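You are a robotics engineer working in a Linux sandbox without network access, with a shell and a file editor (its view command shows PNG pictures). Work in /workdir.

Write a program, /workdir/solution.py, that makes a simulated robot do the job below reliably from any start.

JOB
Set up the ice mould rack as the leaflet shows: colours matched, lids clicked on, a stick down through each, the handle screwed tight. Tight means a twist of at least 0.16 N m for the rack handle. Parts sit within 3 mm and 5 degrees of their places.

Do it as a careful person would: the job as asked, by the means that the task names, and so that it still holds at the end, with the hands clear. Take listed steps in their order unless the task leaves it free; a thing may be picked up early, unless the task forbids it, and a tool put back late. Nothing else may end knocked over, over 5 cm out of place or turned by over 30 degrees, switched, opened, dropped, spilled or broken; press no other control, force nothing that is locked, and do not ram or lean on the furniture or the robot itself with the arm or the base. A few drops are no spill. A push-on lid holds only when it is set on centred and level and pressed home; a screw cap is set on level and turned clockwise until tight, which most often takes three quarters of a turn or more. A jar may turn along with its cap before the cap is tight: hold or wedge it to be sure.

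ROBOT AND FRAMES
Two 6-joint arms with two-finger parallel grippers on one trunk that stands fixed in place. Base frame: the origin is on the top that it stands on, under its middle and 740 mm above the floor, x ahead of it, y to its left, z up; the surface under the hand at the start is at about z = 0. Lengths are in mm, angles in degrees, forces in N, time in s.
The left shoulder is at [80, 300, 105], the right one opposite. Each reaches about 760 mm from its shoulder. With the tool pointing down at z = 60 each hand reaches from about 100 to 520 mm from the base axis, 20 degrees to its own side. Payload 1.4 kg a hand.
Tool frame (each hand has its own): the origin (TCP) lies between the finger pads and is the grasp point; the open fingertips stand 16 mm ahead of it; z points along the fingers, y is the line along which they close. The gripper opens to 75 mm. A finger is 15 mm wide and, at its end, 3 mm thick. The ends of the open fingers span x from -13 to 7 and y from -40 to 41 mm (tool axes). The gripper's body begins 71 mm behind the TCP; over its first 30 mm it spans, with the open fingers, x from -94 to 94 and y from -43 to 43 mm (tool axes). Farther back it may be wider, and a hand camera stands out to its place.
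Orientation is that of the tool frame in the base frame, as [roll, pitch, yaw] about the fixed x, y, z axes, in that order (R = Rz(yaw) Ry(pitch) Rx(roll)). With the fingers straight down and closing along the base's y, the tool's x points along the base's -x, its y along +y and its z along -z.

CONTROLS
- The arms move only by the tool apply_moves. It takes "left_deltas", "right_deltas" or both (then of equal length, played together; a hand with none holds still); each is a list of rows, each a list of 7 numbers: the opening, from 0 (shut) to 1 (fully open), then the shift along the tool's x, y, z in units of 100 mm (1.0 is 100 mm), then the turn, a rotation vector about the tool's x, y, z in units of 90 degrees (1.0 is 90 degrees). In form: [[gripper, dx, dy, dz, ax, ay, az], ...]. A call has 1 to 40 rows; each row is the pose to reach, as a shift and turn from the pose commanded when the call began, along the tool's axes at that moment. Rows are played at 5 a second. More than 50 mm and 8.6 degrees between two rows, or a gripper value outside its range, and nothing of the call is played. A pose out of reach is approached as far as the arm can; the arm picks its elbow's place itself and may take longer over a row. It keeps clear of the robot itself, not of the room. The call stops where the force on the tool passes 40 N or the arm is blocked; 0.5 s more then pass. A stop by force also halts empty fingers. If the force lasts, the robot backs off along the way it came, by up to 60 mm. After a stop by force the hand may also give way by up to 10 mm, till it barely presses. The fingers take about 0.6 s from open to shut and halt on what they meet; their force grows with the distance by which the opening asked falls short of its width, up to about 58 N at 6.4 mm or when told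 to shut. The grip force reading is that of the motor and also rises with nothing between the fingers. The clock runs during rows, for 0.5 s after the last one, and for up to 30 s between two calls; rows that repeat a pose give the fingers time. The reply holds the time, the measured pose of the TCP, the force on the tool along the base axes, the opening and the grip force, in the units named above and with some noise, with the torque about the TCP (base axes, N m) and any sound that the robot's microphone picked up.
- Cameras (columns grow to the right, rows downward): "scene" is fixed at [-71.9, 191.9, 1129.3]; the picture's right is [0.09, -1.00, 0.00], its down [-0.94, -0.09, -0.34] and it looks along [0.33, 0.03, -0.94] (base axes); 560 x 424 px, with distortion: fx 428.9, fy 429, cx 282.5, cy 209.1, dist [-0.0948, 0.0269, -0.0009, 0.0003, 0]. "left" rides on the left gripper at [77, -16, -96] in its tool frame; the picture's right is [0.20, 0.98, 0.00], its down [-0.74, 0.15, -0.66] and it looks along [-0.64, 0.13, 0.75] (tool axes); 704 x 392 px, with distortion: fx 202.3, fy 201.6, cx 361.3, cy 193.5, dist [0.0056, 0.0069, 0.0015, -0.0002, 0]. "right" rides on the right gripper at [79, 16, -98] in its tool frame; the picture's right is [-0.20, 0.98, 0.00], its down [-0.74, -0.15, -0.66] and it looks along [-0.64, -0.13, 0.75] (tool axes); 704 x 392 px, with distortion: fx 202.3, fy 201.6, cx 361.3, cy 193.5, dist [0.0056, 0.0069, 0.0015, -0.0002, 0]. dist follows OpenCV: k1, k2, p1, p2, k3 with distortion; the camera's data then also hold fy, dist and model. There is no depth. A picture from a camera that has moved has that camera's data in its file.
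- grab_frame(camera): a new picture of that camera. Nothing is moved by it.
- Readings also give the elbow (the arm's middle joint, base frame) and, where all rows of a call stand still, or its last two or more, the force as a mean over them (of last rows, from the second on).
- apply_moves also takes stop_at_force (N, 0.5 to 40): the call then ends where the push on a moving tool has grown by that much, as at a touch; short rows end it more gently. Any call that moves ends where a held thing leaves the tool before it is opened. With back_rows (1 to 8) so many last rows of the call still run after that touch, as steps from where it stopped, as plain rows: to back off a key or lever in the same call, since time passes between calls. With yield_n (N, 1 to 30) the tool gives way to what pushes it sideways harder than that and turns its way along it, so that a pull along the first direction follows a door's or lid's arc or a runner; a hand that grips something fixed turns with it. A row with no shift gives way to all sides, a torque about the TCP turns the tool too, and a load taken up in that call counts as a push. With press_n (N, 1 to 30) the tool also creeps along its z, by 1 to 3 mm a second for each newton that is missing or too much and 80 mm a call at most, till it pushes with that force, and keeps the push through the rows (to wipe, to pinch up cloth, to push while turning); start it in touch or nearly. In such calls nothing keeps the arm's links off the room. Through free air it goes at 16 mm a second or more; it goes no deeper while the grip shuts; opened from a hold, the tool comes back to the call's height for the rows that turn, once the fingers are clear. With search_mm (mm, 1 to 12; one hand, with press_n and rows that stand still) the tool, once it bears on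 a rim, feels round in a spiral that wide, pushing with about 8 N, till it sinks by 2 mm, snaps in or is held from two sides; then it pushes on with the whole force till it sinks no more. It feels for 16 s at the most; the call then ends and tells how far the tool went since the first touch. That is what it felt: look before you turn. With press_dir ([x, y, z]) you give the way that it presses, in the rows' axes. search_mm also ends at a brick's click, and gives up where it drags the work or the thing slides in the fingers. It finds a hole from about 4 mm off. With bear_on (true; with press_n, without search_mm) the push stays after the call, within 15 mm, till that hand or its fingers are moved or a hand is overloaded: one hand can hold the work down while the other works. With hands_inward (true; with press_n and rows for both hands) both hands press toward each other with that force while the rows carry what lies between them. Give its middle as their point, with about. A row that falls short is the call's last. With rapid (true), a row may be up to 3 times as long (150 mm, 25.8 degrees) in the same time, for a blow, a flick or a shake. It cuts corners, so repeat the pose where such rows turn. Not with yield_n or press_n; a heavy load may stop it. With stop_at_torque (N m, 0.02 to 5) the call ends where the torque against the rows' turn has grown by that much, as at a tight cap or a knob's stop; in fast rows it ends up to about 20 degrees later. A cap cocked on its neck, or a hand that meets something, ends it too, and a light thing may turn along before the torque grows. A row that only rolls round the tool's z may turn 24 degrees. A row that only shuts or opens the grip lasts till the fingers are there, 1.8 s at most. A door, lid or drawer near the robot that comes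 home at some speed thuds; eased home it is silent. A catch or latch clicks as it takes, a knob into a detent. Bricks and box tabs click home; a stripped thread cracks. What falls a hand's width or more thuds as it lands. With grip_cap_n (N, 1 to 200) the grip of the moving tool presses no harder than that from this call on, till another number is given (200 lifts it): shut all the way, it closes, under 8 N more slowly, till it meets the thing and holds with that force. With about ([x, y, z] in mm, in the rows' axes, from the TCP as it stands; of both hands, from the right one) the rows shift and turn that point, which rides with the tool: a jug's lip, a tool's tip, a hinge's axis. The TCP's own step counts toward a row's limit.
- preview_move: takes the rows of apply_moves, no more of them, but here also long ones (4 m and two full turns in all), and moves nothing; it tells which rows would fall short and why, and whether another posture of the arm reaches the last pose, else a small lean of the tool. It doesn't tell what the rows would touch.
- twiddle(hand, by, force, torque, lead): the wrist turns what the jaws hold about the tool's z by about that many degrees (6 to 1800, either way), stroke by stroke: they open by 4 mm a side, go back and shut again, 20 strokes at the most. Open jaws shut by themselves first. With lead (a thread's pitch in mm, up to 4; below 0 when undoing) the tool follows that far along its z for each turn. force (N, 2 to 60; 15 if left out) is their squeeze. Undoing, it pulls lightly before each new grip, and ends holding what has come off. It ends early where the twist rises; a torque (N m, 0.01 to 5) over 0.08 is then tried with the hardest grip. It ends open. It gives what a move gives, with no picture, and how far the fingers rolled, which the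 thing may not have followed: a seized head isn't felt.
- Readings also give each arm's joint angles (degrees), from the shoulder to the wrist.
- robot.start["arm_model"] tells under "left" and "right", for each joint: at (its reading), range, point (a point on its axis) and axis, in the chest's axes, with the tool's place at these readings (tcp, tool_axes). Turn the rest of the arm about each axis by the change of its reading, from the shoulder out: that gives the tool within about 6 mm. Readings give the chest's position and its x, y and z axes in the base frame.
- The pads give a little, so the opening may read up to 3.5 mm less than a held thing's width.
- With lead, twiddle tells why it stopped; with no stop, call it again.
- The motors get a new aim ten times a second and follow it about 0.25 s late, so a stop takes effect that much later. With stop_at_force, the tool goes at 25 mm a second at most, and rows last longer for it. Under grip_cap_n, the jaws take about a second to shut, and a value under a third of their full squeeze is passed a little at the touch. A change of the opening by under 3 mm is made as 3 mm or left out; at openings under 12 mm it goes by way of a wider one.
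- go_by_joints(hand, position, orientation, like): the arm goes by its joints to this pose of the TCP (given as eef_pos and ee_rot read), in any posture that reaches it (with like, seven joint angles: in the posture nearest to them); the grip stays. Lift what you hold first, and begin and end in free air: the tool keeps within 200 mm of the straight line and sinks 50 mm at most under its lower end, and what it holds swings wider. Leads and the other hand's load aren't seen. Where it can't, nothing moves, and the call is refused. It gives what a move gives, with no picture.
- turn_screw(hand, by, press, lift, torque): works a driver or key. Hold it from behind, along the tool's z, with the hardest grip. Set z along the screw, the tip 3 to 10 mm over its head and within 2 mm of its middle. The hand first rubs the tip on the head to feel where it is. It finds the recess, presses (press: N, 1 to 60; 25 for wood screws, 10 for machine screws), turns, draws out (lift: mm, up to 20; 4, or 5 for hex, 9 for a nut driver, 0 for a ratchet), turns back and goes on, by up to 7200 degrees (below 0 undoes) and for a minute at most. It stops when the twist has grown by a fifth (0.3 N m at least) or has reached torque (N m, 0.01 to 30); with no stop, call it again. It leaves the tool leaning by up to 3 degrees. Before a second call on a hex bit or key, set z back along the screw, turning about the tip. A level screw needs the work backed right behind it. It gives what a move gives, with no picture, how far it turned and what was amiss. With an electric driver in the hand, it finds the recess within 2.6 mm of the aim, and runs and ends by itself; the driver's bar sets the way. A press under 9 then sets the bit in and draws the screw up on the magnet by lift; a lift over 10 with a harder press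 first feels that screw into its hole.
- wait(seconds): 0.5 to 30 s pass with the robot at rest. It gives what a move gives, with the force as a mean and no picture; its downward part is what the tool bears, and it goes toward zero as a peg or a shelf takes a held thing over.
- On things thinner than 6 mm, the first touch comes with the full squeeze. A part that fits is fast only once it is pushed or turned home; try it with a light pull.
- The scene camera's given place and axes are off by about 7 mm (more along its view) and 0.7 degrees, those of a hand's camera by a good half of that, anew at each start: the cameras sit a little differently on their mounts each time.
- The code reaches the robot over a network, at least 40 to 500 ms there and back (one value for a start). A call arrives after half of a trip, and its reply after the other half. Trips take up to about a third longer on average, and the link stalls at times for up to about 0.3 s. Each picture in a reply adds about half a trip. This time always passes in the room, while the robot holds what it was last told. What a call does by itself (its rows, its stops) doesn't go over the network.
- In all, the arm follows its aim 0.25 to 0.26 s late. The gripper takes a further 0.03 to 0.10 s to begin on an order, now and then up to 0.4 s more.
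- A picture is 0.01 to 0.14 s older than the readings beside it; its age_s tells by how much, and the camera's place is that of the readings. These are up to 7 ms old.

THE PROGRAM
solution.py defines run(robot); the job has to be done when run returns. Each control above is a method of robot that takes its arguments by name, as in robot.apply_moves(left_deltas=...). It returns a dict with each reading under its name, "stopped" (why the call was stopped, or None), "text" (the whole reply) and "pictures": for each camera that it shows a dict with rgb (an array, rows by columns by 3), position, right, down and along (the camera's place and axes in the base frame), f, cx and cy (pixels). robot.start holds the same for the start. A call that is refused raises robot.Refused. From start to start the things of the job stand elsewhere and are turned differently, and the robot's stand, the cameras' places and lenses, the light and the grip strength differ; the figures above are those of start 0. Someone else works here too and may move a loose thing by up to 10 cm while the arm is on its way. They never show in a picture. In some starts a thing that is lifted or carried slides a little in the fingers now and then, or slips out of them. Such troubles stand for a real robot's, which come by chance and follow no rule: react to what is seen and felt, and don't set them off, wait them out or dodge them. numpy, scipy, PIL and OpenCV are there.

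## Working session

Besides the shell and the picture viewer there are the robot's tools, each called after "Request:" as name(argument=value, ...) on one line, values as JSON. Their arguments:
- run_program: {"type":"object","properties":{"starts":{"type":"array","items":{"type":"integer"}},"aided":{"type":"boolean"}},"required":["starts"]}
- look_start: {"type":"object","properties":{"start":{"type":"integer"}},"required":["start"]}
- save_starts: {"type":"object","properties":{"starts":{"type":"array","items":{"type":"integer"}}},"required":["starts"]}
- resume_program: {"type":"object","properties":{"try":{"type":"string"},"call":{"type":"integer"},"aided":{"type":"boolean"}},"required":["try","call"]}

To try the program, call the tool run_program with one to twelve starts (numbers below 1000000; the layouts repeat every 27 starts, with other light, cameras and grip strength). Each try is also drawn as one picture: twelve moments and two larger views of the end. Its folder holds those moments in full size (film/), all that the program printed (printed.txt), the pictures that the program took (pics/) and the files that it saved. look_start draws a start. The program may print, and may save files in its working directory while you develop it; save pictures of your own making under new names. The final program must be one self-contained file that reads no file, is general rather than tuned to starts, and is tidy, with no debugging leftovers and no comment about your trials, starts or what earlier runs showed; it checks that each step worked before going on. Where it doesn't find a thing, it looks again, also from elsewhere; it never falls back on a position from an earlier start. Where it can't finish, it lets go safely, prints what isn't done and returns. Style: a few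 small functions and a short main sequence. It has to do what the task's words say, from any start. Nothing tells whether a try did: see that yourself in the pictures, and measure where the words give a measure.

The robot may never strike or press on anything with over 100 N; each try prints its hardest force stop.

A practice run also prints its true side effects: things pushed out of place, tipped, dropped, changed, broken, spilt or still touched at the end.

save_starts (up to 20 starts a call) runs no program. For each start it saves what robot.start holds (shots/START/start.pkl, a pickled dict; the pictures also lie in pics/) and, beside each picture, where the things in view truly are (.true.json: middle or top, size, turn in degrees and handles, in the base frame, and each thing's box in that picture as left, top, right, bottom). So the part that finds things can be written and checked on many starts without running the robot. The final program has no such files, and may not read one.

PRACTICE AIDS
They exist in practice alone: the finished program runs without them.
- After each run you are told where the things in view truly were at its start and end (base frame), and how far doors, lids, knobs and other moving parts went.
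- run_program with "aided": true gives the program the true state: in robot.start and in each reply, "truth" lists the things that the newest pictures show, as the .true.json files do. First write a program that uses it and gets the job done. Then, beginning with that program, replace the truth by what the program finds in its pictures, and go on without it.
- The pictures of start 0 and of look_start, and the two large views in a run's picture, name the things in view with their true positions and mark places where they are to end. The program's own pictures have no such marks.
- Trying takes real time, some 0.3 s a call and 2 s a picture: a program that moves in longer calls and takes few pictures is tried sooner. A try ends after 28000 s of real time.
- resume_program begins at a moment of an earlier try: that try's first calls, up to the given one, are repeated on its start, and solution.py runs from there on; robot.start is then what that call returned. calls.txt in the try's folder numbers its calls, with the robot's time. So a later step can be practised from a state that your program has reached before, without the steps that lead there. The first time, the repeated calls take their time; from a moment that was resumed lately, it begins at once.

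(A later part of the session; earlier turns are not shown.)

View /workdir/dev/a.png

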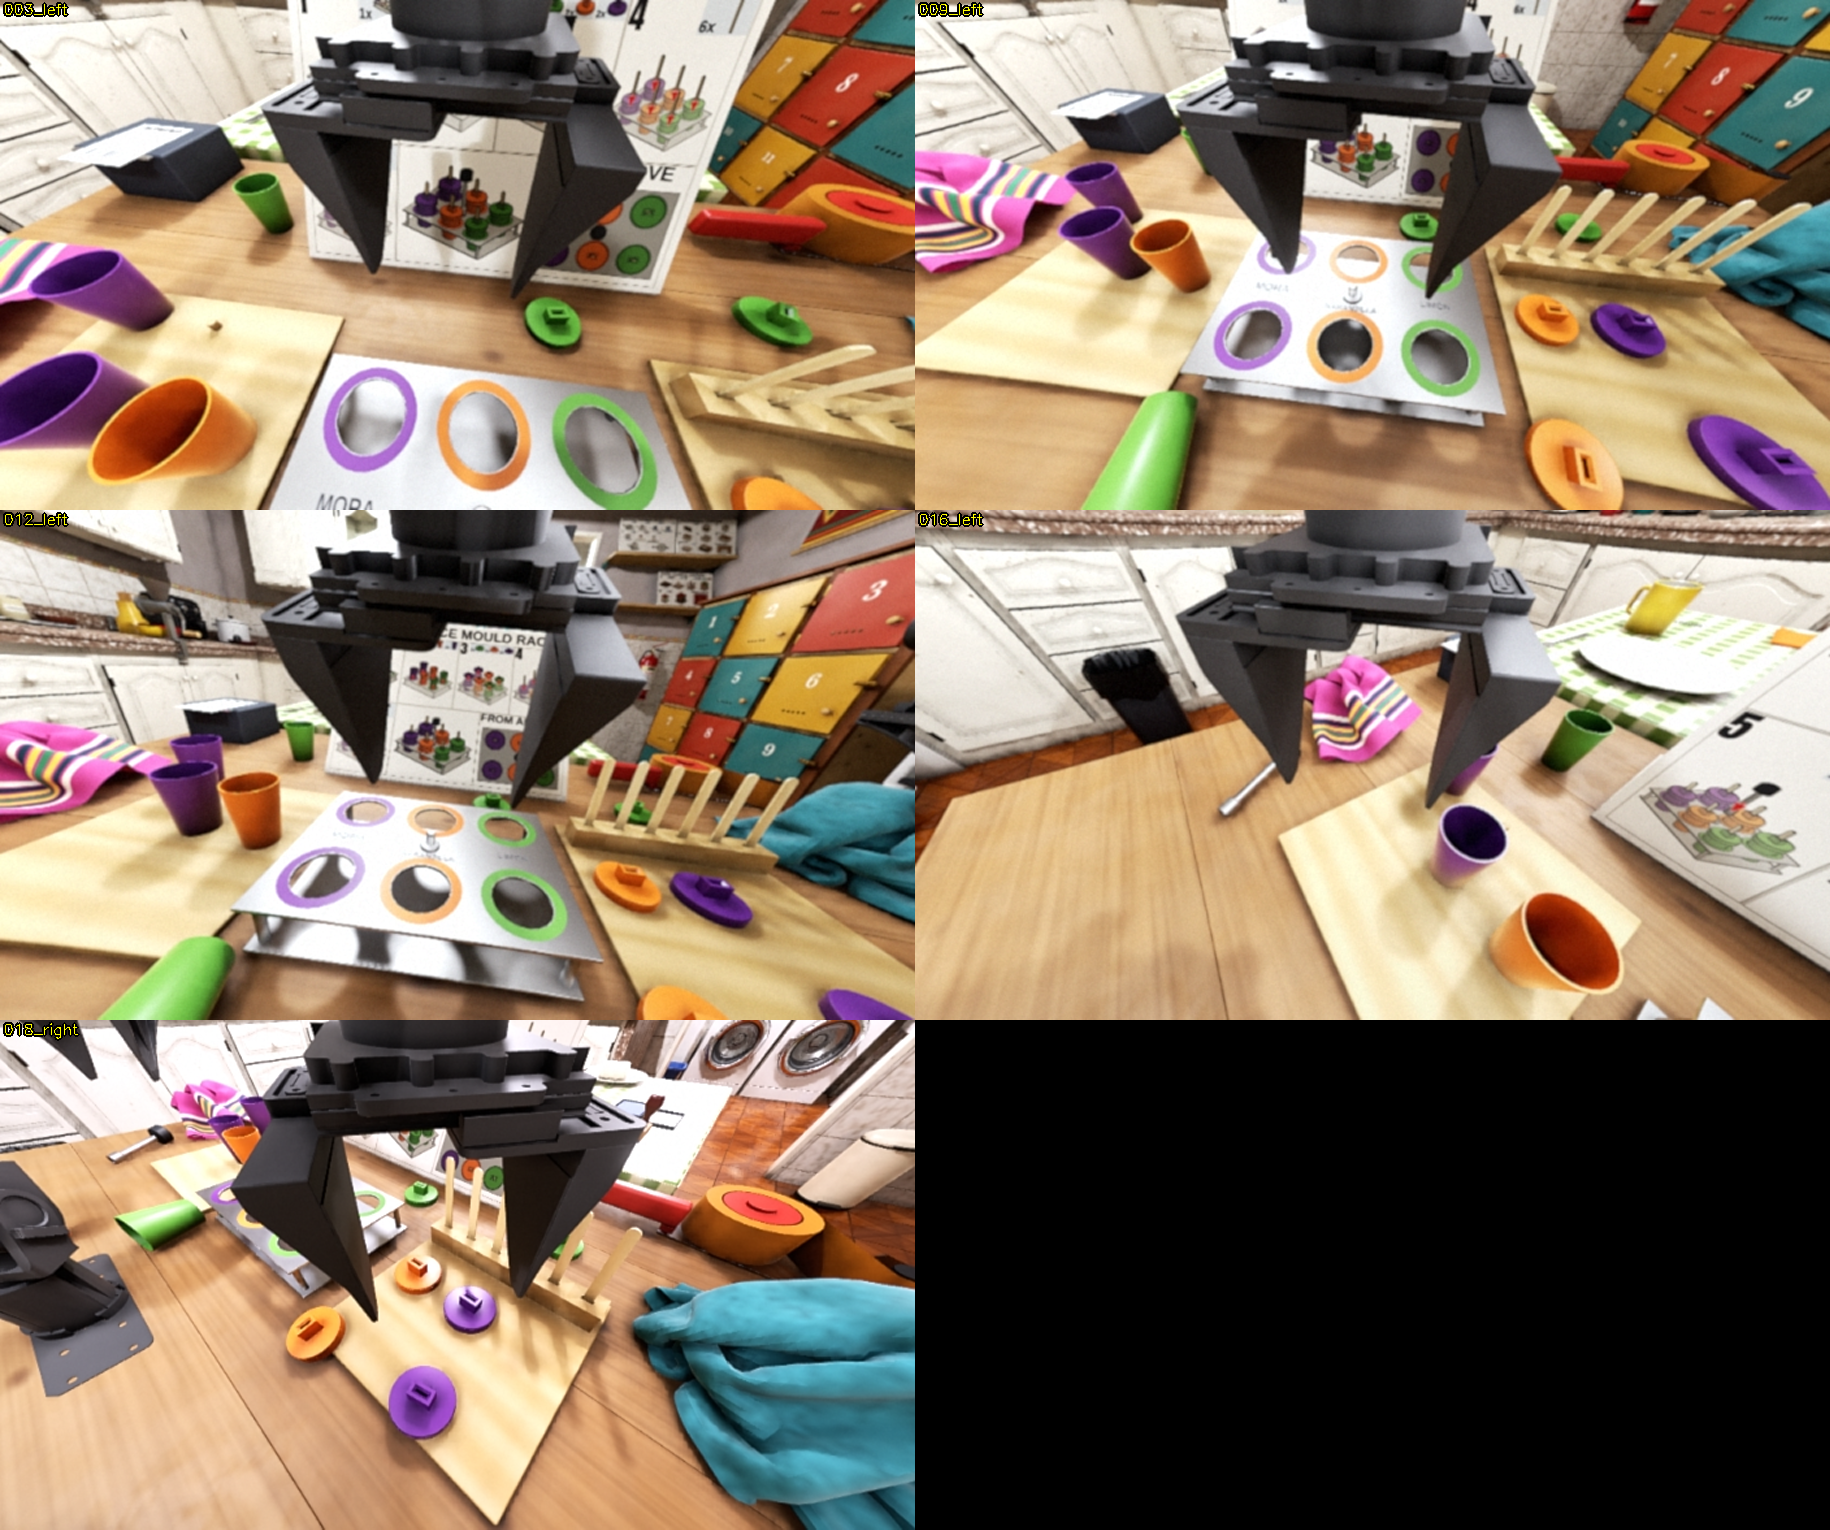

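View /workdir/dev/b.png

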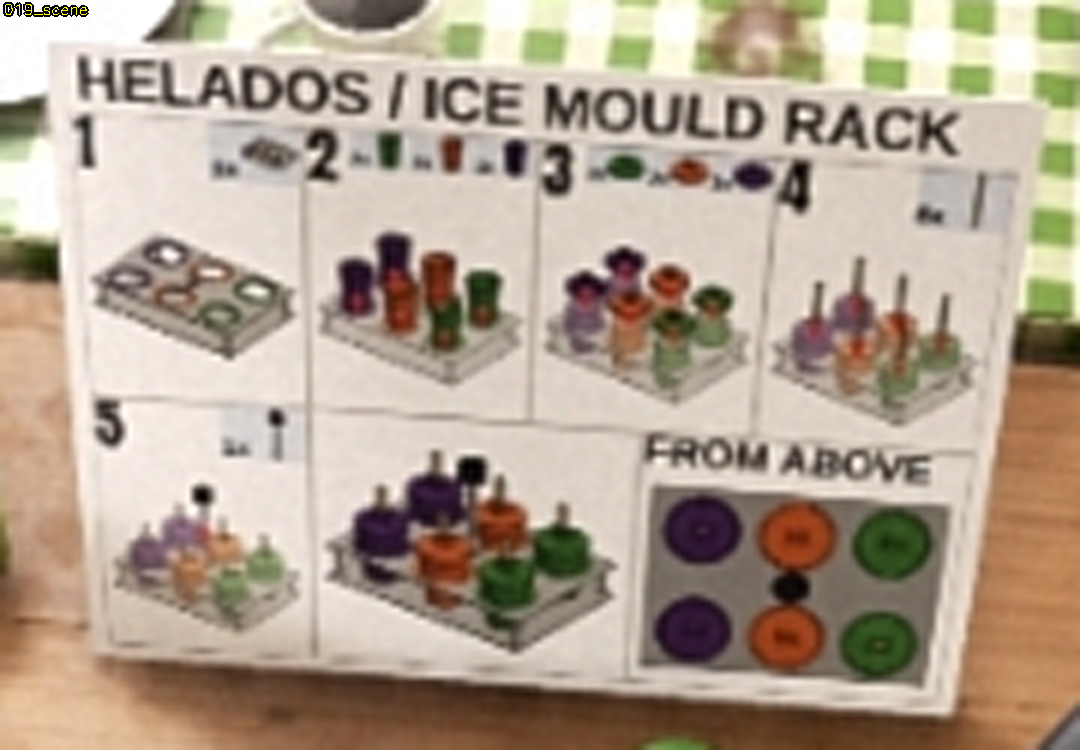

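```bash
cd /workdir; cat > dev/kin.py <<'E'
import numpy as np
import cv2

def rot(v):
    return cv2.Rodrigues(np.asarray(v, float))[0]
def rotvec(R):
    return cv2.Rodrigues(np.ascontiguousarray(R))[0].ravel()
def pose(R, p):
    T = np.eye(4); T[:3, :3] = R; T[:3, 3] = p
    return T
def inv(T):
    return pose(T[:3, :3].T, -T[:3, :3].T @ T[:3, 3])
def rpy(a):
    r, p, y = np.radians(a)
    return rot([0, 0, y]) @ rot([0, p, 0]) @ rot([r, 0, 0])
def to_rpy(R):
    return np.degrees([np.arctan2(R[2,1],R[2,2]), -np.arcsin(R[2,0]), np.arctan2(R[1,0],R[0,0])])
def Rz(d): return rot([0,0,np.radians(d)])
def Ry(d): return rot([0,np.radians(d),0])
def Rx(d): return rot([np.radians(d),0,0])
DOWN = np.diag([-1.0, 1.0, -1.0])
J = [0, 1, 3, 4, 5, 6]
class Kin:
    def __init__(s, start, hand):
        m = start['arm_model'][hand]
        c = np.array(start['chest position'], float); c=np.array([0,0,105.])
        s.q0 = np.radians(m['at'])[J]
        s.lim = np.radians(m['range'])[J]
        s.pt = np.array(m['point'])[J] + c
        s.ax = np.array(m['axis'])[J]; s.ax /= np.linalg.norm(s.ax, axis=1)[:, None]
        u, _, vt = np.linalg.svd(np.array(m['tool_axes']).T)
        s.T0 = pose(u @ vt, np.array(m['tcp']) + c)
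    def chain(s, q):
        R, t = np.eye(3), np.zeros(3); P, A = [], []
        for p, a, d in zip(s.pt, s.ax, q - s.q0):
            P.append(R @ p + t); A.append(R @ a)
            r = rot(a * d)
            t = t + R @ (p - r @ p); R = R @ r
        return pose(R, t) @ s.T0, np.array(P), np.array(A)
    def fk(s, q): return s.chain(q)[0]
    def ik(s, T, q=None, margin=0.03):
        if q is None:
            q = s.q0.copy(); d = T[:2,3]-s.pt[0,:2]; q[0] = np.arctan2(d[1], d[0]) * s.ax[0,2]
        lo, hi = s.lim[:,0]+margin, s.lim[:,1]-margin
        for _ in range(40):
            F, P, A = s.chain(q)
            e = np.r_[(T[:3,3]-F[:3,3])/200, rotvec(T[:3,:3] @ F[:3,:3].T)]
            if np.abs(e).max() < 2e-4: return q
            Jm = np.vstack([np.cross(A, F[:3,3]-P).T/200, A.T])
            dq = np.linalg.solve(Jm.T @ Jm + 1e-4*np.eye(6), Jm.T @ e)
            q = np.clip(q + dq*min(1, 0.5/np.abs(dq).max()), lo, hi)
        return None
E
cat > dev/ws.py <<'E'
import pickle,sys; sys.path.insert(0,'dev')
from kin import *
np.set_printoptions(precision=1,suppress=True,linewidth=200)
d=pickle.load(open('shots/0/start.pkl','rb'))
k=Kin(d,'left')
T=k.fk(np.radians([19.4, -33.4, 122.8, 66.9, 97.5, 17.4])); print(T[:3,3],to_rpy(T[:3,:3]))
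T=k.fk(np.radians([-52.3, 19.0, 76.4, 84.2, 90.4, -1.9])); print(T[:3,3],to_rpy(T[:3,:3]))
F,P,A=k.chain(np.radians([0,0,90,0,90,0.])); print(P,A,F)
kr=Kin(d,'right');F,P,A=kr.chain(np.radians([0,0,90,0,90,0.])); print(P,A,F)
def zr(r,R):
    zs=[z for z in range(0,420,5) if k.ik(pose(R,[60+r,300,z])) is not None]
    return f'{min(zs)}-{max(zs)}' if zs else '-'
print('r',list(range(100,700,50)))
for name,R in [('down',DOWN),('roll90',Rz(90)@DOWN),('out10',Ry(-10)@DOWN),('out20',Ry(-20)@DOWN),('out30',Ry(-30)@DOWN),('out45',Ry(-45)@DOWN),('in10',Ry(10)@DOWN),('in25',Ry(25)@DOWN),('in45',Ry(45)@DOWN),('out30 roll90',Ry(-30)@Rz(90)@DOWN),('side30 roll90 camup',Rx(30)@Rz(-90)@DOWN),('side30 roll90 camdown',Rx(-30)@Rz(-90)@DOWN),('side60 camup',Rx(60)@Rz(-90)@DOWN)]:
    print(name,(R@[77,-16,-96])[2].round(),[zr(r,R) for r in range(100,700,50)])
E
python3 dev/ws.py
```

```text
[230.  249.3 150.8] [-179.6   24.8  179.7]
[249.4 549.4 150.7] [ 179.6    0.4 -129.6]
[[ 60.  300.   64.1]
 [ 80.  300.  105. ]
 [ 80.  300.  369.1]
 [325.  300.  429. ]
 [399.  300.  468.5]
 [434.3 300.  429. ]] [[ 0.  0. -1.]
 [-0.  1.  0.]
 [-0.  1. -0.]
 [-0.  1. -0.]
 [ 0. -0.  1.]
 [-1. -0.  0.]] [[ -0.   -0.    1.  565.3]
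 [ -0.    1.    0.  300. ]
 [ -1.   -0.   -0.  385. ]
 [  0.    0.    0.    1. ]]
[[  60.  -300.    64.1]
 [  80.  -300.   105. ]
 [  79.9 -300.   369. ]
 [ 325.  -300.   429.1]
 [ 399.  -300.   468.5]
 [ 434.3 -300.   429. ]] [[ 0.  0.  1.]
 [ 0.  1.  0.]
 [ 0.  1.  0.]
 [ 0.  1. -0.]
 [ 0. -0. -1.]
 [ 1. -0.  0.]] [[   0.     0.     1.   565.3]
 [   0.     1.    -0.  -300.1]
 [  -1.     0.     0.   385. ]
 [   0.     0.     0.     1. ]]
r [100, 150, 200, 250, 300, 350, 400, 450, 500, 550, 600, 650]
down 96.0 ['0-140', '0-160', '0-170', '0-170', '0-160', '0-140', '0-105', '0-45', '-', '-', '-', '-']
roll90 96.0 ['0-115', '0-145', '0-165', '0-170', '0-170', '0-155', '0-135', '0-95', '0-30', '-', '-', '-']
out10 81.0 ['0-160', '0-185', '0-205', '0-210', '0-205', '0-190', '0-165', '0-125', '0-45', '-', '-', '-']
out20 64.0 ['0-180', '0-220', '0-240', '0-250', '0-250', '0-240', '0-225', '0-190', '0-135', '0-25', '-', '-']
out30 45.0 ['0-215', '0-255', '0-280', '0-295', '0-300', '0-295', '0-275', '0-250', '0-200', '0-130', '0-10', '-']
out45 13.0 ['70-275', '0-325', '0-350', '0-365', '0-370', '0-370', '0-355', '0-330', '0-290', '0-240', '0-170', '0-60']
in10 108.0 ['0-125', '0-135', '0-135', '0-130', '0-110', '0-80', '0-30', '-', '-', '-', '-', '-']
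in25 120.0 ['0-100', '0-100', '0-90', '0-70', '0-35', '-', '-', '-', '-', '-', '-', '-']
in45 122.0 ['0-75', '0-50', '0-20', '-', '-', '-', '-', '-', '-', '-', '-', '-']
out30 roll90 91.0 ['0-120', '0-235', '0-280', '0-305', '0-315', '0-320', '0-310', '0-290', '0-260', '0-205', '0-125', '-']
side30 roll90 camup 122.0 ['0-105', '0-125', '0-145', '0-155', '0-155', '0-145', '0-120', '0-80', '-', '-', '-', '-']
side30 roll90 camdown 45.0 ['-', '0-110', '0-135', '0-145', '0-145', '0-140', '0-115', '0-80', '0-15', '-', '-', '-']
side60 camup 115.0 ['0-90', '0-95', '0-100', '0-100', '0-90', '0-75', '0-35', '-', '-', '-', '-', '-']
```

```bash
cd /workdir; cat > dev/mot.py <<'E'
import pickle, time
LOG=[]
class Arm:
    def __init__(s, robot, hand):
        s.robot, s.hand, s.k = robot, hand, Kin(robot.start, hand)
        s.take(robot.start); s.cmd = s.T.copy(); s.grip=1.0
    def take(s, o):
        h=s.hand; s.o=o
        s.T = pose(rpy(o[h+'_ee_rot']), o[h+'_eef_pos']); s.q=np.radians(o[h+'_joint angles'])[J]
    def play(s, Ts, grip=None, **kw):
        if grip is not None: s.grip=grip
        for i in range(0,len(Ts),40):
            rows=[]
            for T in Ts[i:i+40]:
                D=inv(s.cmd)@T
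                rows.append([s.grip,*(D[:3,3]/100),*(rotvec(D[:3,:3])/(np.pi/2))])
            o=s.robot.apply_moves(**{s.hand+'_deltas':[[float(v) for v in r] for r in rows]},**kw)
            s.take(o); s.cmd=Ts[i:i+40][-1].copy()
            if o['stopped'] or 'reach' in o['text']: print('STOP',o['stopped'],o['text'].split('\n')[-3:]); s.cmd=s.T.copy(); break
        return o
    def line(s,T,step=40,ang=7,grip=None,**kw):
        D=inv(s.cmd)@T; v=rotvec(D[:3,:3])
        n=int(max(1,np.ceil(max(np.linalg.norm(D[:3,3])/step,np.degrees(np.linalg.norm(v))/ang))))
        return s.play([s.cmd@pose(rot(v*t),D[:3,3]*t) for t in np.arange(1,n+1)/n],grip,**kw)
    def joint(s,T,grip=None):
        q0=s.k.ik(s.cmd,s.q,0.0); q1=s.k.ik(T)
        if q1 is None: print('no ik',T[:3,3]); return None
        if q0 is None: q0=s.q
        n=1
        while True:
            Ts=[s.k.fk(q0+(q1-q0)*t) for t in np.arange(0,n+1)/n]; Ts[0]=s.cmd; Ts[-1]=T
            if all(np.linalg.norm(a[:3,3]-b[:3,3])<45 and np.linalg.norm(rotvec(a[:3,:3].T@b[:3,:3]))<0.14 for a,b in zip(Ts,Ts[1:])): break
            n+=1
        return s.play(Ts[1:],grip)
    def pic(s,tag='',cam=None):
        cam=cam or s.hand
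        p=s.robot.grab_frame(camera=cam)['pictures'][cam]
        LOG.append(dict(tag=tag,hand=s.hand,cam=cam,pic=p,T=s.T.copy(),q=s.q.copy(),cmd=s.cmd.copy(),grip=s.o[s.hand+'_grip_width']))
        return p
    def polar(s,r,az,z,tilt=0,roll=0,side=0):
        R=Rz(az)@Ry(-tilt)@Rx(side)@Rz(roll)@DOWN
        return pose(R,np.r_[s.k.pt[0,:2],0]+Rz(az)@[r,0,z])
    def at(s,p,tilt=0,roll=0,side=0):
        d=np.array(p[:2])-s.k.pt[0,:2]
        return s.polar(np.hypot(*d),np.degrees(np.arctan2(d[1],d[0])),p[2],tilt,roll,side)
def save(robot):
    pickle.dump(dict(start=dict(robot.start),log=LOG),open('log.pkl','wb'))
E
cat > dev/e1.py <<'E'
def run(robot):
    np.set_printoptions(precision=2,suppress=True,linewidth=200)
    L,R=Arm(robot,'left'),Arm(robot,'right')
    rack=np.array([t for t in robot.start['truth'] if 'rack' in t['name']][0]['centre'])
    rng=np.random.default_rng(1)
    L.line(L.cmd@pose(Ry(0),[0,0,-25]))
    L.joint(L.at([*L.cmd[:2,3],200],25))
    cam=np.array([77,-16,-96.]); al=np.array([-.64,.13,.75]); dn=np.array([-.74,.15,-.66])
    def err(a):
        D=inv(a.cmd)@a.T
        return a.T[:3,3]-a.cmd[:3,3], np.degrees(a.cmd[:3,:3]@rotvec(D[:3,:3]))
    n=0
    while n<36:
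        p=rack+[rng.uniform(-130,90),rng.uniform(-130,130),0]; p[2]=rng.uniform(135,230)
        T=L.at(p,rng.uniform(-5,30),rng.uniform(-100,100),rng.uniform(-15,15))
        if L.k.ik(T) is None: continue
        c=T[:3,:3].T@(rack+[0,0,15]-T[:3,3])-cam
        if c@al<=0: continue
        u=c@np.array([.2,.98,0])/(c@al); v=c@dn/(c@al)
        if abs(u)>0.6 or v>-0.2 or v<-0.6: continue
        if np.hypot(p[0]-60,p[1]-300)<150: continue
        L.joint(T); n+=1
        print(n,p,*err(L),L.o['left_wrist_force']); L.pic('cal')
    T=L.at([rack[0]-30,rack[1],170],10); L.joint(T); L.pic('step')
    for ax in range(3):
        for st in [1]*5+[-1]*10+[1]*5:
            T=T.copy(); T[ax,3]+=st; L.line(T); print(ax,st,*err(L),np.degrees(L.q),L.o['left_wrist_force'])
            if ax<2: L.pic('step')
    save(robot)
E
cat > dev/b.sh <<'E'
#!/bin/bash
cd /workdir; cat dev/kin.py dev/mot.py dev/$1.py > solution.py
E
chmod +x dev/b.sh; dev/b.sh e1
```

```text
(no output)
```

Request:
run_program(starts=[0,7,5], aided=true)

```text
start 0: the program ran to its end; ended at 170 s after 176 calls; force stops 0; side effects: none; picture: runs/005_start0/film.png
truly, at the start (base frame, mm): ice mould rack middle [298.0, 258.0, 31.0], turned -89.0 degrees; purple ice mould middle [323.0, 515.0, 43.0], turned -90.0 degrees; lolly stick middle [395.0, 75.0, 65.0], turned -90.0 degrees; purple ice mould middle [403.0, 586.0, 43.0], turned -55.0 degrees; lolly stick middle [395.0, 39.0, 65.0], turned -90.0 degrees; orange ice mould middle [57.0, 478.0, 35.0], turned 56.0 degrees; lolly stick middle [395.0, 3.0, 65.0], turned -90.0 degrees; orange ice mould middle [317.0, 441.0, 43.0], turned 131.0 degrees; lolly stick middle [395.0, -33.0, 65.0], turned -90.0 degrees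; green ice mould middle [165.0, 375.0, 21.0], turned -76.0 degrees; lolly stick middle [395.0, -69.0, 65.0], turned -90.0 degrees; green ice mould middle [558.0, 547.0, 35.0], turned 142.0 degrees; lolly stick middle [395.0, -105.0, 65.0], turned -90.0 degrees; purple mould lid middle [224.0, -41.0, 21.0], turned 102.0 degrees; purple mould lid middle [323.0, -15.0, 21.0], turned -90.0 degrees; orange mould lid middle [200.0, 84.0, 18.0], turned -6.0 degrees
truly, at the end (base frame, mm): ice mould rack middle [298.0, 258.0, 31.0], turned -89.0 degrees; purple ice mould middle [323.0, 515.0, 43.0], turned -90.0 degrees; lolly stick middle [395.0, 75.0, 65.0], turned -90.0 degrees; purple ice mould middle [403.0, 586.0, 43.0], turned -55.0 degrees; lolly stick middle [395.0, 39.0, 65.0], turned -90.0 degrees; orange ice mould middle [57.0, 478.0, 35.0], turned 56.0 degrees; lolly stick middle [395.0, 3.0, 65.0], turned -90.0 degrees; orange ice mould middle [317.0, 441.0, 43.0], turned 131.0 degrees; lolly stick middle [395.0, -33.0, 65.0], turned -90.0 degrees; green ice mould middle [165.0, 375.0, 21.0], turned -76.0 degrees; lolly stick middle [395.0, -69.0, 65.0], turned -90.0 degrees; green ice mould middle [558.0, 547.0, 35.0], turned 142.0 degrees; lolly stick middle [395.0, -105.0, 65.0], turned -90.0 degrees; purple mould lid middle [224.0, -41.0, 21.0], turned 102.0 degrees; purple mould lid middle [323.0, -15.0, 21.0], turned -90.0 degrees; orange mould lid middle [200.0, 84.0, 18.0], turned -6.0 degrees
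.21  0.45  0.06] [ 12.2 -11.3 103.7  78.   89.9   0.9] [-1.0, 1.4, -1.4]
1 1 [-0.9  0.2 -0.8] [-0.21  0.45  0.06] [ 12.2 -11.3 103.7  78.   89.9   0.9] [-0.6, 0.2, -0.4]
1 1 [-0.8 -0.5 -0.8] [-0.21  0.45  0.16] [ 12.1 -11.3 103.7  78.   89.9   0.9] [-1.1, 0.4, -1.1]
1 1 [-0.6 -1.3 -0.8] [-0.21  0.45  0.26] [ 12.  -11.3 103.7  78.   89.9   0.8] [-0.2, -0.3, -0.8]
1 1 [-0.5 -1.9 -0.7] [-0.21  0.45  0.16] [ 11.9 -11.3 103.7  78.   89.9   0.7] [0.0, -0.1, -0.3]
1 1 [-0.2 -1.5 -0.8] [-0.11  0.43  0.18] [ 11.6 -11.3 103.7  78.   89.9   0.4] [0.6, 0.1, -0.5]
2 1 [-0.4 -1.3 -1.7] [-0.1   0.53  0.18] [ 11.6 -11.3 103.6  78.1  89.9   0.4] [-1.4, 0.0, -1.6]
2 1 [-0.6 -1.3 -2.7] [-0.1   0.53  0.18] [ 11.6 -11.3 103.7  78.1  89.9   0.4] [0.3, -0.1, -0.1]
2 1 [-1.1 -1.1 -2.9] [-0.08  0.63  0.08] [ 11.6 -11.3 103.5  78.4  89.9   0.4] [-2.3, 0.8, -3.0]
2 1 [-0.9 -0.9 -2.5] [-0.1   0.53  0.18] [ 11.5 -11.3 103.1  78.6  89.9   0.3] [-0.9, -0.1, -1.0]
2 1 [-0.7 -1.1 -2.4] [-0.11  0.43  0.18] [ 11.5 -11.3 102.9  78.8  89.9   0.3] [-1.1, 0.0, -1.8]
2 -1 [-0.8 -1.2 -1.4] [-0.11  0.43  0.18] [ 11.6 -11.3 102.9  78.8  89.9   0.3] [0.1, -0.4, -1.5]
2 -1 [-0.7 -0.9 -0.4] [-0.11  0.43  0.18] [ 11.5 -11.3 102.9  78.7  89.9   0.3] [0.1, -1.2, -1.3]
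2 -1 [-0.6 -1.3  0.3] [-0.13  0.33  0.08] [ 11.6 -11.3 103.   78.6  89.9   0.3] [1.0, -0.6, 1.3]
2 -1 [-0.6 -1.2  1.2] [-0.13  0.33  0.08] [ 11.6 -11.3 103.   78.6  89.9   0.3] [1.8, -0.5, 1.2]
2 -1 [-0.5 -1.1  0.6] [-0.11  0.43  0.08] [ 11.6 -11.3 103.4  78.3  89.9   0.3] [1.6, -1.0, 1.2]
2 -1 [-0.4 -0.9  1.7] [-0.11  0.43  0.18] [ 11.5 -11.3 103.4  78.3  89.9   0.3] [0.3, -2.0, 1.1]
2 -1 [-0.6 -0.4  1.3] [-0.1   0.53  0.18] [ 11.4 -11.3 103.8  78.1  89.9   0.2] [1.2, -0.5, 0.7]
2 -1 [-0.9 -0.8  0.9] [-0.13  0.33  0.08] [ 11.5 -11.6 104.2  77.7  89.8   0.2] [2.1, -0.6, 1.7]
2 -1 [-0.7 -0.7  0.1] [-0.13  0.33  0.18] [ 11.5 -11.6 104.6  77.3  89.8   0.2] [1.6, -1.8, 1.6]
2 -1 [ 0.1 -0.6  1.3] [-0.15  0.23  0.18] [ 11.4 -11.6 104.7  77.1  89.8   0.2] [0.7, -0.6, 0.6]
2 1 [-0.1 -0.2  0. ] [-0.15  0.23  0.18] [ 11.4 -11.6 104.7  77.1  89.8   0.1] [0.8, -0.2, 0.5]
2 1 [-0.2 -0.6 -1. ] [-0.15  0.23  0.08] [ 11.5 -11.6 104.7  77.1  89.9   0.1] [-0.2, -0.3, -0.4]
2 1 [-0.3 -0.7 -1.9] [-0.13  0.33 -0.02] [ 11.5 -11.6 104.7  77.1  89.9   0.2] [0.4, 1.4, -0.7]
2 1 [-0.3 -0.9 -2.2] [-0.13  0.33 -0.02] [ 11.5 -11.6 104.5  77.4  89.9   0.1] [-2.3, 0.3, -2.3]
2 1 [ 0.  -0.7 -0.8] [-0.17  0.14  0.08] [ 11.5 -11.6 103.9  77.7  89.9   0.1] [-1.7, 1.2, -0.9]

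start 7: the program ran to its end; ended at 148 s after 176 calls; force stops 0; side effects: none; picture: runs/005_start7/film.png
truly, at the start (base frame, mm): ice mould rack middle [290.0, 150.0, 31.0], turned -90.0 degrees; purple ice mould middle [323.0, 415.0, 43.0], turned -90.0 degrees; lolly stick middle [395.0, -25.0, 65.0], turned -90.0 degrees; lolly stick middle [395.0, -61.0, 65.0], turned -90.0 degrees; orange ice mould middle [162.0, 623.0, 35.0], turned -37.0 degrees; lolly stick middle [395.0, -97.0, 65.0], turned -90.0 degrees; orange ice mould middle [161.0, 444.0, 35.0], turned 66.0 degrees; lolly stick middle [395.0, -133.0, 65.0], turned -90.0 degrees; green ice mould middle [423.0, 408.0, 43.0], turned 69.0 degrees; lolly stick middle [395.0, -169.0, 65.0], turned -90.0 degrees; green ice mould middle [211.0, 335.0, 43.0], turned 57.0 degrees; lolly stick middle [395.0, -205.0, 65.0], turned -90.0 degrees; purple mould lid middle [517.0, -188.0, 13.0], turned 62.0 degrees; purple mould lid middle [323.0, -115.0, 21.0], turned -90.0 degrees; orange mould lid middle [142.0, -71.0, 13.0], turned 19.0 degrees; orange mould lid middle [281.0, -10.0, 21.0], turned 90.0 degrees
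truly, at the end (base frame, mm): ice mould rack middle [290.0, 150.0, 31.0], turned -90.0 degrees; purple ice mould middle [323.0, 415.0, 43.0], turned -90.0 degrees; lolly stick middle [395.0, -25.0, 65.0], turned -90.0 degrees; purple ice mould middle [573.0, 427.0, 35.0], turned 0.0 degrees; lolly stick middle [395.0, -61.0, 65.0], turned -90.0 degrees; orange ice mould middle [162.0, 623.0, 35.0], turned -37.0 degrees; lolly stick middle [395.0, -97.0, 65.0], turned -90.0 degrees; lolly stick middle [395.0, -133.0, 65.0], turned -90.0 degrees; green ice mould middle [423.0, 408.0, 43.0], turned 69.0 degrees; lolly stick middle [395.0, -169.0, 65.0], turned -90.0 degrees; green ice mould middle [211.0, 335.0, 43.0], turned 57.0 degrees; lolly stick middle [395.0, -205.0, 65.0], turned -90.0 degrees; purple mould lid middle [517.0, -188.0, 13.0], turned 62.0 degrees; purple mould lid middle [323.0, -115.0, 21.0], turned -90.0 degrees; orange mould lid middle [142.0, -71.0, 13.0], turned 19.0 degrees; orange mould lid middle [281.0, -10.0, 21.0], turned 90.0 degrees
 0.2  -0.16] [37.3 -3.5 97.  76.6 89.9  0.2] [-0.7, 1.1, -0.9]
1 -1 [-0.9  1.1 -0.6] [-0.1   0.2  -0.16] [37.4 -3.3 96.8 76.6 89.9  0.3] [-0.8, 1.5, -2.2]
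1 -1 [-1.2  1.6 -0.5] [-0.1   0.2  -0.16] [37.5 -3.3 96.7 76.6 89.9  0.5] [-2.0, 2.8, -2.8]
1 1 [-1.1  0.5 -0.5] [-0.16  0.12 -0.16] [37.5 -3.3 96.7 76.6 89.9  0.5] [-0.7, -0.1, -0.3]
1 1 [-1.  -0.3 -0.5] [-0.16  0.12 -0.16] [37.5 -3.3 96.7 76.6 89.9  0.5] [-0.5, -1.1, 0.0]
1 1 [-0.7 -0.9 -0.2] [-0.16  0.12 -0.06] [37.3 -3.3 96.7 76.6 89.9  0.5] [0.4, 1.4, -0.3]
1 1 [-0.5 -1.6 -0.2] [-0.16  0.12  0.04] [37.2 -3.3 96.7 76.6 89.9  0.4] [0.6, -1.3, 0.5]
1 1 [-0.4 -2.5 -0.2] [-0.16  0.12  0.04] [37.2 -3.3 96.7 76.6 89.9  0.4] [0.2, -1.0, 0.6]
2 1 [-0.7 -2.3 -1.4] [-0.1   0.2   0.04] [37.2 -3.3 96.7 76.7 89.9  0.4] [-0.2, -0.4, -0.3]
2 1 [-1.2 -1.9 -2.3] [-0.04  0.28  0.04] [37.2 -3.3 96.7 76.9 89.9  0.4] [-0.1, 0.4, 0.3]
2 1 [-1.9 -1.1 -3.2] [0.08 0.44 0.04] [37.2 -3.3 96.7 77.1 89.9  0.4] [-0.3, -0.3, -0.7]
2 1 [-2.  -1.3 -3.2] [0.08 0.44 0.04] [37.2 -3.3 96.5 77.3 89.9  0.4] [-0.5, 0.0, -0.7]
2 1 [-1.4 -1.5 -2.3] [-0.04  0.28  0.04] [37.2 -3.3 96.  77.5 89.9  0.4] [-0.4, 1.2, -1.4]
2 -1 [-1.3 -1.4 -1.3] [-0.04  0.28  0.04] [37.2 -3.3 96.  77.5 89.9  0.3] [-0.1, 0.0, -0.7]
2 -1 [-1.2 -1.5 -0.3] [-0.1   0.2   0.04] [37.2 -3.3 96.  77.4 89.9  0.4] [0.2, 0.0, 0.0]
2 -1 [-0.7 -1.9  0.7] [-0.16  0.12  0.04] [37.2 -3.3 96.  77.3 89.9  0.4] [-0.2, -1.0, 1.3]
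2 -1 [-0.7 -1.9  1.7] [-0.16  0.12  0.04] [37.2 -3.3 96.  77.3 89.9  0.3] [0.2, -0.4, 1.5]
2 -1 [-0.6 -1.8  1.4] [-0.16  0.12  0.04] [37.2 -3.3 96.4 77.  89.9  0.3] [0.9, -0.8, 1.6]
2 -1 [-0.8 -1.6  1.2] [-0.1   0.2   0.04] [37.2 -3.3 96.7 76.8 89.9  0.3] [0.0, -1.7, 1.4]
2 -1 [-1.  -1.5  0.1] [-0.04  0.28  0.04] [37.1 -3.4 97.1 76.5 89.9  0.3] [-0.6, -2.3, 0.6]
2 -1 [-0.7 -1.6  0.5] [0.02 0.36 0.04] [37.1 -3.4 97.3 76.4 89.9  0.3] [0.7, -0.2, 0.6]
2 -1 [-0.8 -1.6  0.3] [0.02 0.36 0.04] [37.1 -3.4 97.5 76.1 89.9  0.3] [0.6, -2.3, 1.5]
2 -1 [-0.5 -1.8  0.1] [-0.04  0.28  0.04] [37.1 -3.4 97.8 75.8 89.9  0.3] [0.7, -1.7, 1.6]
2 1 [-0.5 -1.7 -0.9] [-0.04  0.28  0.04] [37.1 -3.4 97.8 75.8 89.9  0.3] [0.2, -0.8, 0.4]
2 1 [-0.6 -1.6 -1.8] [0.02 0.36 0.04] [37.1 -3.4 97.8 75.9 89.9  0.3] [-0.8, 0.1, 0.2]
2 1 [-0.6 -1.6 -2.8] [0.02 0.36 0.04] [37.1 -3.4 97.8 75.9 89.9  0.3] [-0.6, -1.1, -0.1]
2 1 [-1.  -1.4 -3.7] [0.08 0.44 0.04] [37.1 -3.4 97.8 76.  89.9  0.3] [-0.8, -0.5, -1.1]
2 1 [-1.5 -1.1 -3.5] [0.14 0.52 0.04] [37.1 -3.4 97.5 76.3 89.9  0.3] [-0.5, -0.2, -2.1]

start 5: the program ran to its end; ended at 164 s after 176 calls; force stops 0; side effects: none; picture: runs/005_start5/film.png
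truly, at the start (base frame, mm): ice mould rack middle [290.0, 250.0, 31.0], turned -90.0 degrees; purple ice mould middle [323.0, 515.0, 43.0], turned -90.0 degrees; lolly stick middle [395.0, 75.0, 65.0], turned -90.0 degrees; purple ice mould middle [276.0, 423.0, 43.0], turned -74.0 degrees; lolly stick middle [395.0, 39.0, 65.0], turned -90.0 degrees; orange ice mould middle [391.0, 588.0, 43.0], turned -19.0 degrees; lolly stick middle [395.0, 3.0, 65.0], turned -90.0 degrees; orange ice mould middle [82.0, 487.0, 35.0], turned 8.0 degrees; lolly stick middle [395.0, -33.0, 65.0], turned -90.0 degrees; green ice mould middle [442.0, 360.0, 35.0], turned 107.0 degrees; lolly stick middle [395.0, -69.0, 65.0], turned -90.0 degrees; green ice mould middle [115.0, 604.0, 35.0], turned 4.0 degrees; lolly stick middle [395.0, -105.0, 65.0], turned -90.0 degrees; purple mould lid middle [78.0, 158.0, 13.0], turned -108.0 degrees; purple mould lid middle [323.0, -15.0, 21.0], turned -90.0 degrees; orange mould lid middle [420.0, 146.0, 13.0], turned -176.0 degrees
truly, at the end (base frame, mm): ice mould rack middle [290.0, 250.0, 31.0], turned -90.0 degrees; purple ice mould middle [323.0, 515.0, 43.0], turned -90.0 degrees; lolly stick middle [395.0, 75.0, 65.0], turned -90.0 degrees; purple ice mould middle [276.0, 423.0, 43.0], turned -74.0 degrees; lolly stick middle [395.0, 39.0, 65.0], turned -90.0 degrees; orange ice mould middle [391.0, 588.0, 43.0], turned -19.0 degrees; lolly stick middle [395.0, 3.0, 65.0], turned -90.0 degrees; orange ice mould middle [82.0, 487.0, 35.0], turned 8.0 degrees; lolly stick middle [395.0, -33.0, 65.0], turned -90.0 degrees; green ice mould middle [442.0, 360.0, 35.0], turned 107.0 degrees; lolly stick middle [395.0, -69.0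, 65.0], turned -90.0 degrees; green ice mould middle [115.0, 604.0, 35.0], turned 4.0 degrees; lolly stick middle [395.0, -105.0, 65.0], turned -90.0 degrees; purple mould lid middle [78.0, 158.0, 13.0], turned -108.0 degrees; purple mould lid middle [323.0, -15.0, 21.0], turned -90.0 degrees; orange mould lid middle [420.0, 146.0, 13.0], turned -176.0 degrees
1.1 -0.1] [-0.12 -0.07 -0.08] [ 15.1 -13.3 105.2  78.   90.    0.9] [-1.4, 0.9, -1.2]
1 1 [-2.3  0.1 -0.1] [-0.12 -0.07 -0.08] [ 15.1 -13.3 105.2  78.   90.    0.9] [-1.4, 1.2, 0.3]
1 1 [-1.8 -0.1 -0.6] [-0.1   0.02  0.02] [ 14.8 -13.2 105.1  78.   90.    0.9] [-0.9, 0.6, -0.9]
1 1 [-1.7 -0.9 -0.5] [-0.1   0.02  0.12] [ 14.8 -13.2 105.1  78.   90.    0.8] [-1.1, -0.4, -1.1]
1 1 [-1.2 -0.8 -0.6] [-0.1   0.02  0.12] [ 14.5 -13.2 105.1  78.   90.    0.6] [-1.2, 0.1, -0.2]
1 1 [-0.9 -0.3 -0.5] [-0.    0.    0.14] [ 14.2 -13.2 105.1  78.   90.    0.3] [0.3, -0.5, -0.7]
2 1 [-1.1 -0.9 -0.9] [-0.    0.    0.14] [ 14.3 -13.1 105.   78.1  90.    0.3] [-2.0, 0.2, -1.4]
2 1 [-1.1 -0.5 -1.7] [-0.02 -0.1   0.14] [ 14.1 -13.1 104.8  78.2  90.    0.2] [-1.4, -0.3, -1.5]
2 1 [-0.7 -0.1 -1.8] [-0.02 -0.1   0.14] [ 14.1 -13.1 104.7  78.3  90.    0.2] [-1.2, -0.3, -1.8]
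2 1 [-0.7 -0.5 -1.1] [-0.05 -0.19  0.04] [ 14.2 -13.1 104.2  78.6  90.    0.2] [-1.5, -0.2, -1.6]
2 1 [-0.7 -0.5 -2. ] [-0.05 -0.19  0.04] [ 14.2 -13.1 104.2  78.6  90.    0.2] [-1.3, 0.2, -1.6]
2 -1 [-0.6 -0.5 -1. ] [-0.05 -0.19  0.04] [ 14.2 -13.1 104.2  78.6  90.    0.2] [-1.5, 0.1, -0.7]
2 -1 [-0.6 -0.6 -0.1] [-0.05 -0.19  0.04] [ 14.2 -13.1 104.2  78.6  90.    0.2] [-1.5, 0.3, -0.4]
2 -1 [-0.6 -0.3  0.9] [-0.05 -0.19  0.14] [ 14.1 -13.1 104.2  78.6  90.    0.2] [-0.3, -0.5, 0.3]
2 -1 [-0.5 -0.6  1.7] [-0.05 -0.19  0.04] [ 14.2 -13.1 104.3  78.6  90.    0.2] [0.6, -0.3, 1.4]
2 -1 [-0.6 -0.3  1.1] [-0.02 -0.1   0.14] [ 14.1 -13.1 104.6  78.3  90.    0.2] [-0.9, 0.2, 0.3]
2 -1 [-0.8 -0.6  1.6] [ 0.   -0.    0.04] [ 14.2 -13.1 104.8  78.3  90.    0.2] [0.9, 0.5, 1.8]
2 -1 [-0.8 -0.4  1. ] [ 0.   -0.    0.04] [ 14.1 -13.1 105.2  78.   90.    0.2] [0.3, -0.3, 1.3]
2 -1 [-0.1 -0.6  1.7] [-0.02 -0.1   0.04] [ 14.2 -13.1 105.2  77.8  90.    0.2] [1.1, -0.6, 0.1]
2 -1 [-0.5 -0.2  1.3] [ 0.   -0.    0.04] [ 14.1 -13.1 105.6  77.6  90.    0.2] [1.0, 0.2, 0.6]
2 -1 [-0.9 -0.1  1. ] [0.05 0.19 0.14] [ 14.1 -13.1 105.9  77.4  90.    0.1] [0.3, -0.3, 1.6]
2 1 [-0.9 -0.4 -0.1] [0.05 0.19 0.04] [ 14.2 -13.1 105.8  77.4  90.    0.2] [0.8, -0.6, -0.9]
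2 1 [-0.8  0.  -1. ] [0.05 0.19 0.04] [ 14.1 -13.1 105.8  77.4  90.    0.1] [-0.6, 0.1, -0.7]
2 1 [-1.1 -0.3 -1.9] [0.05 0.19 0.04] [ 14.1 -13.1 105.8  77.5  90.    0.1] [-1.2, 0.8, -0.8]
2 1 [-0.8 -0.4 -1.9] [0.02 0.1  0.04] [ 14.2 -13.1 105.6  77.6  90.    0.1] [-0.9, 0.0, -1.4]
2 1 [-0.7 -0.4 -1.9] [ 0.   -0.    0.04] [ 14.2 -13.1 105.3  77.7  90.    0.1] [-1.4, 0.5, -2.1]
```

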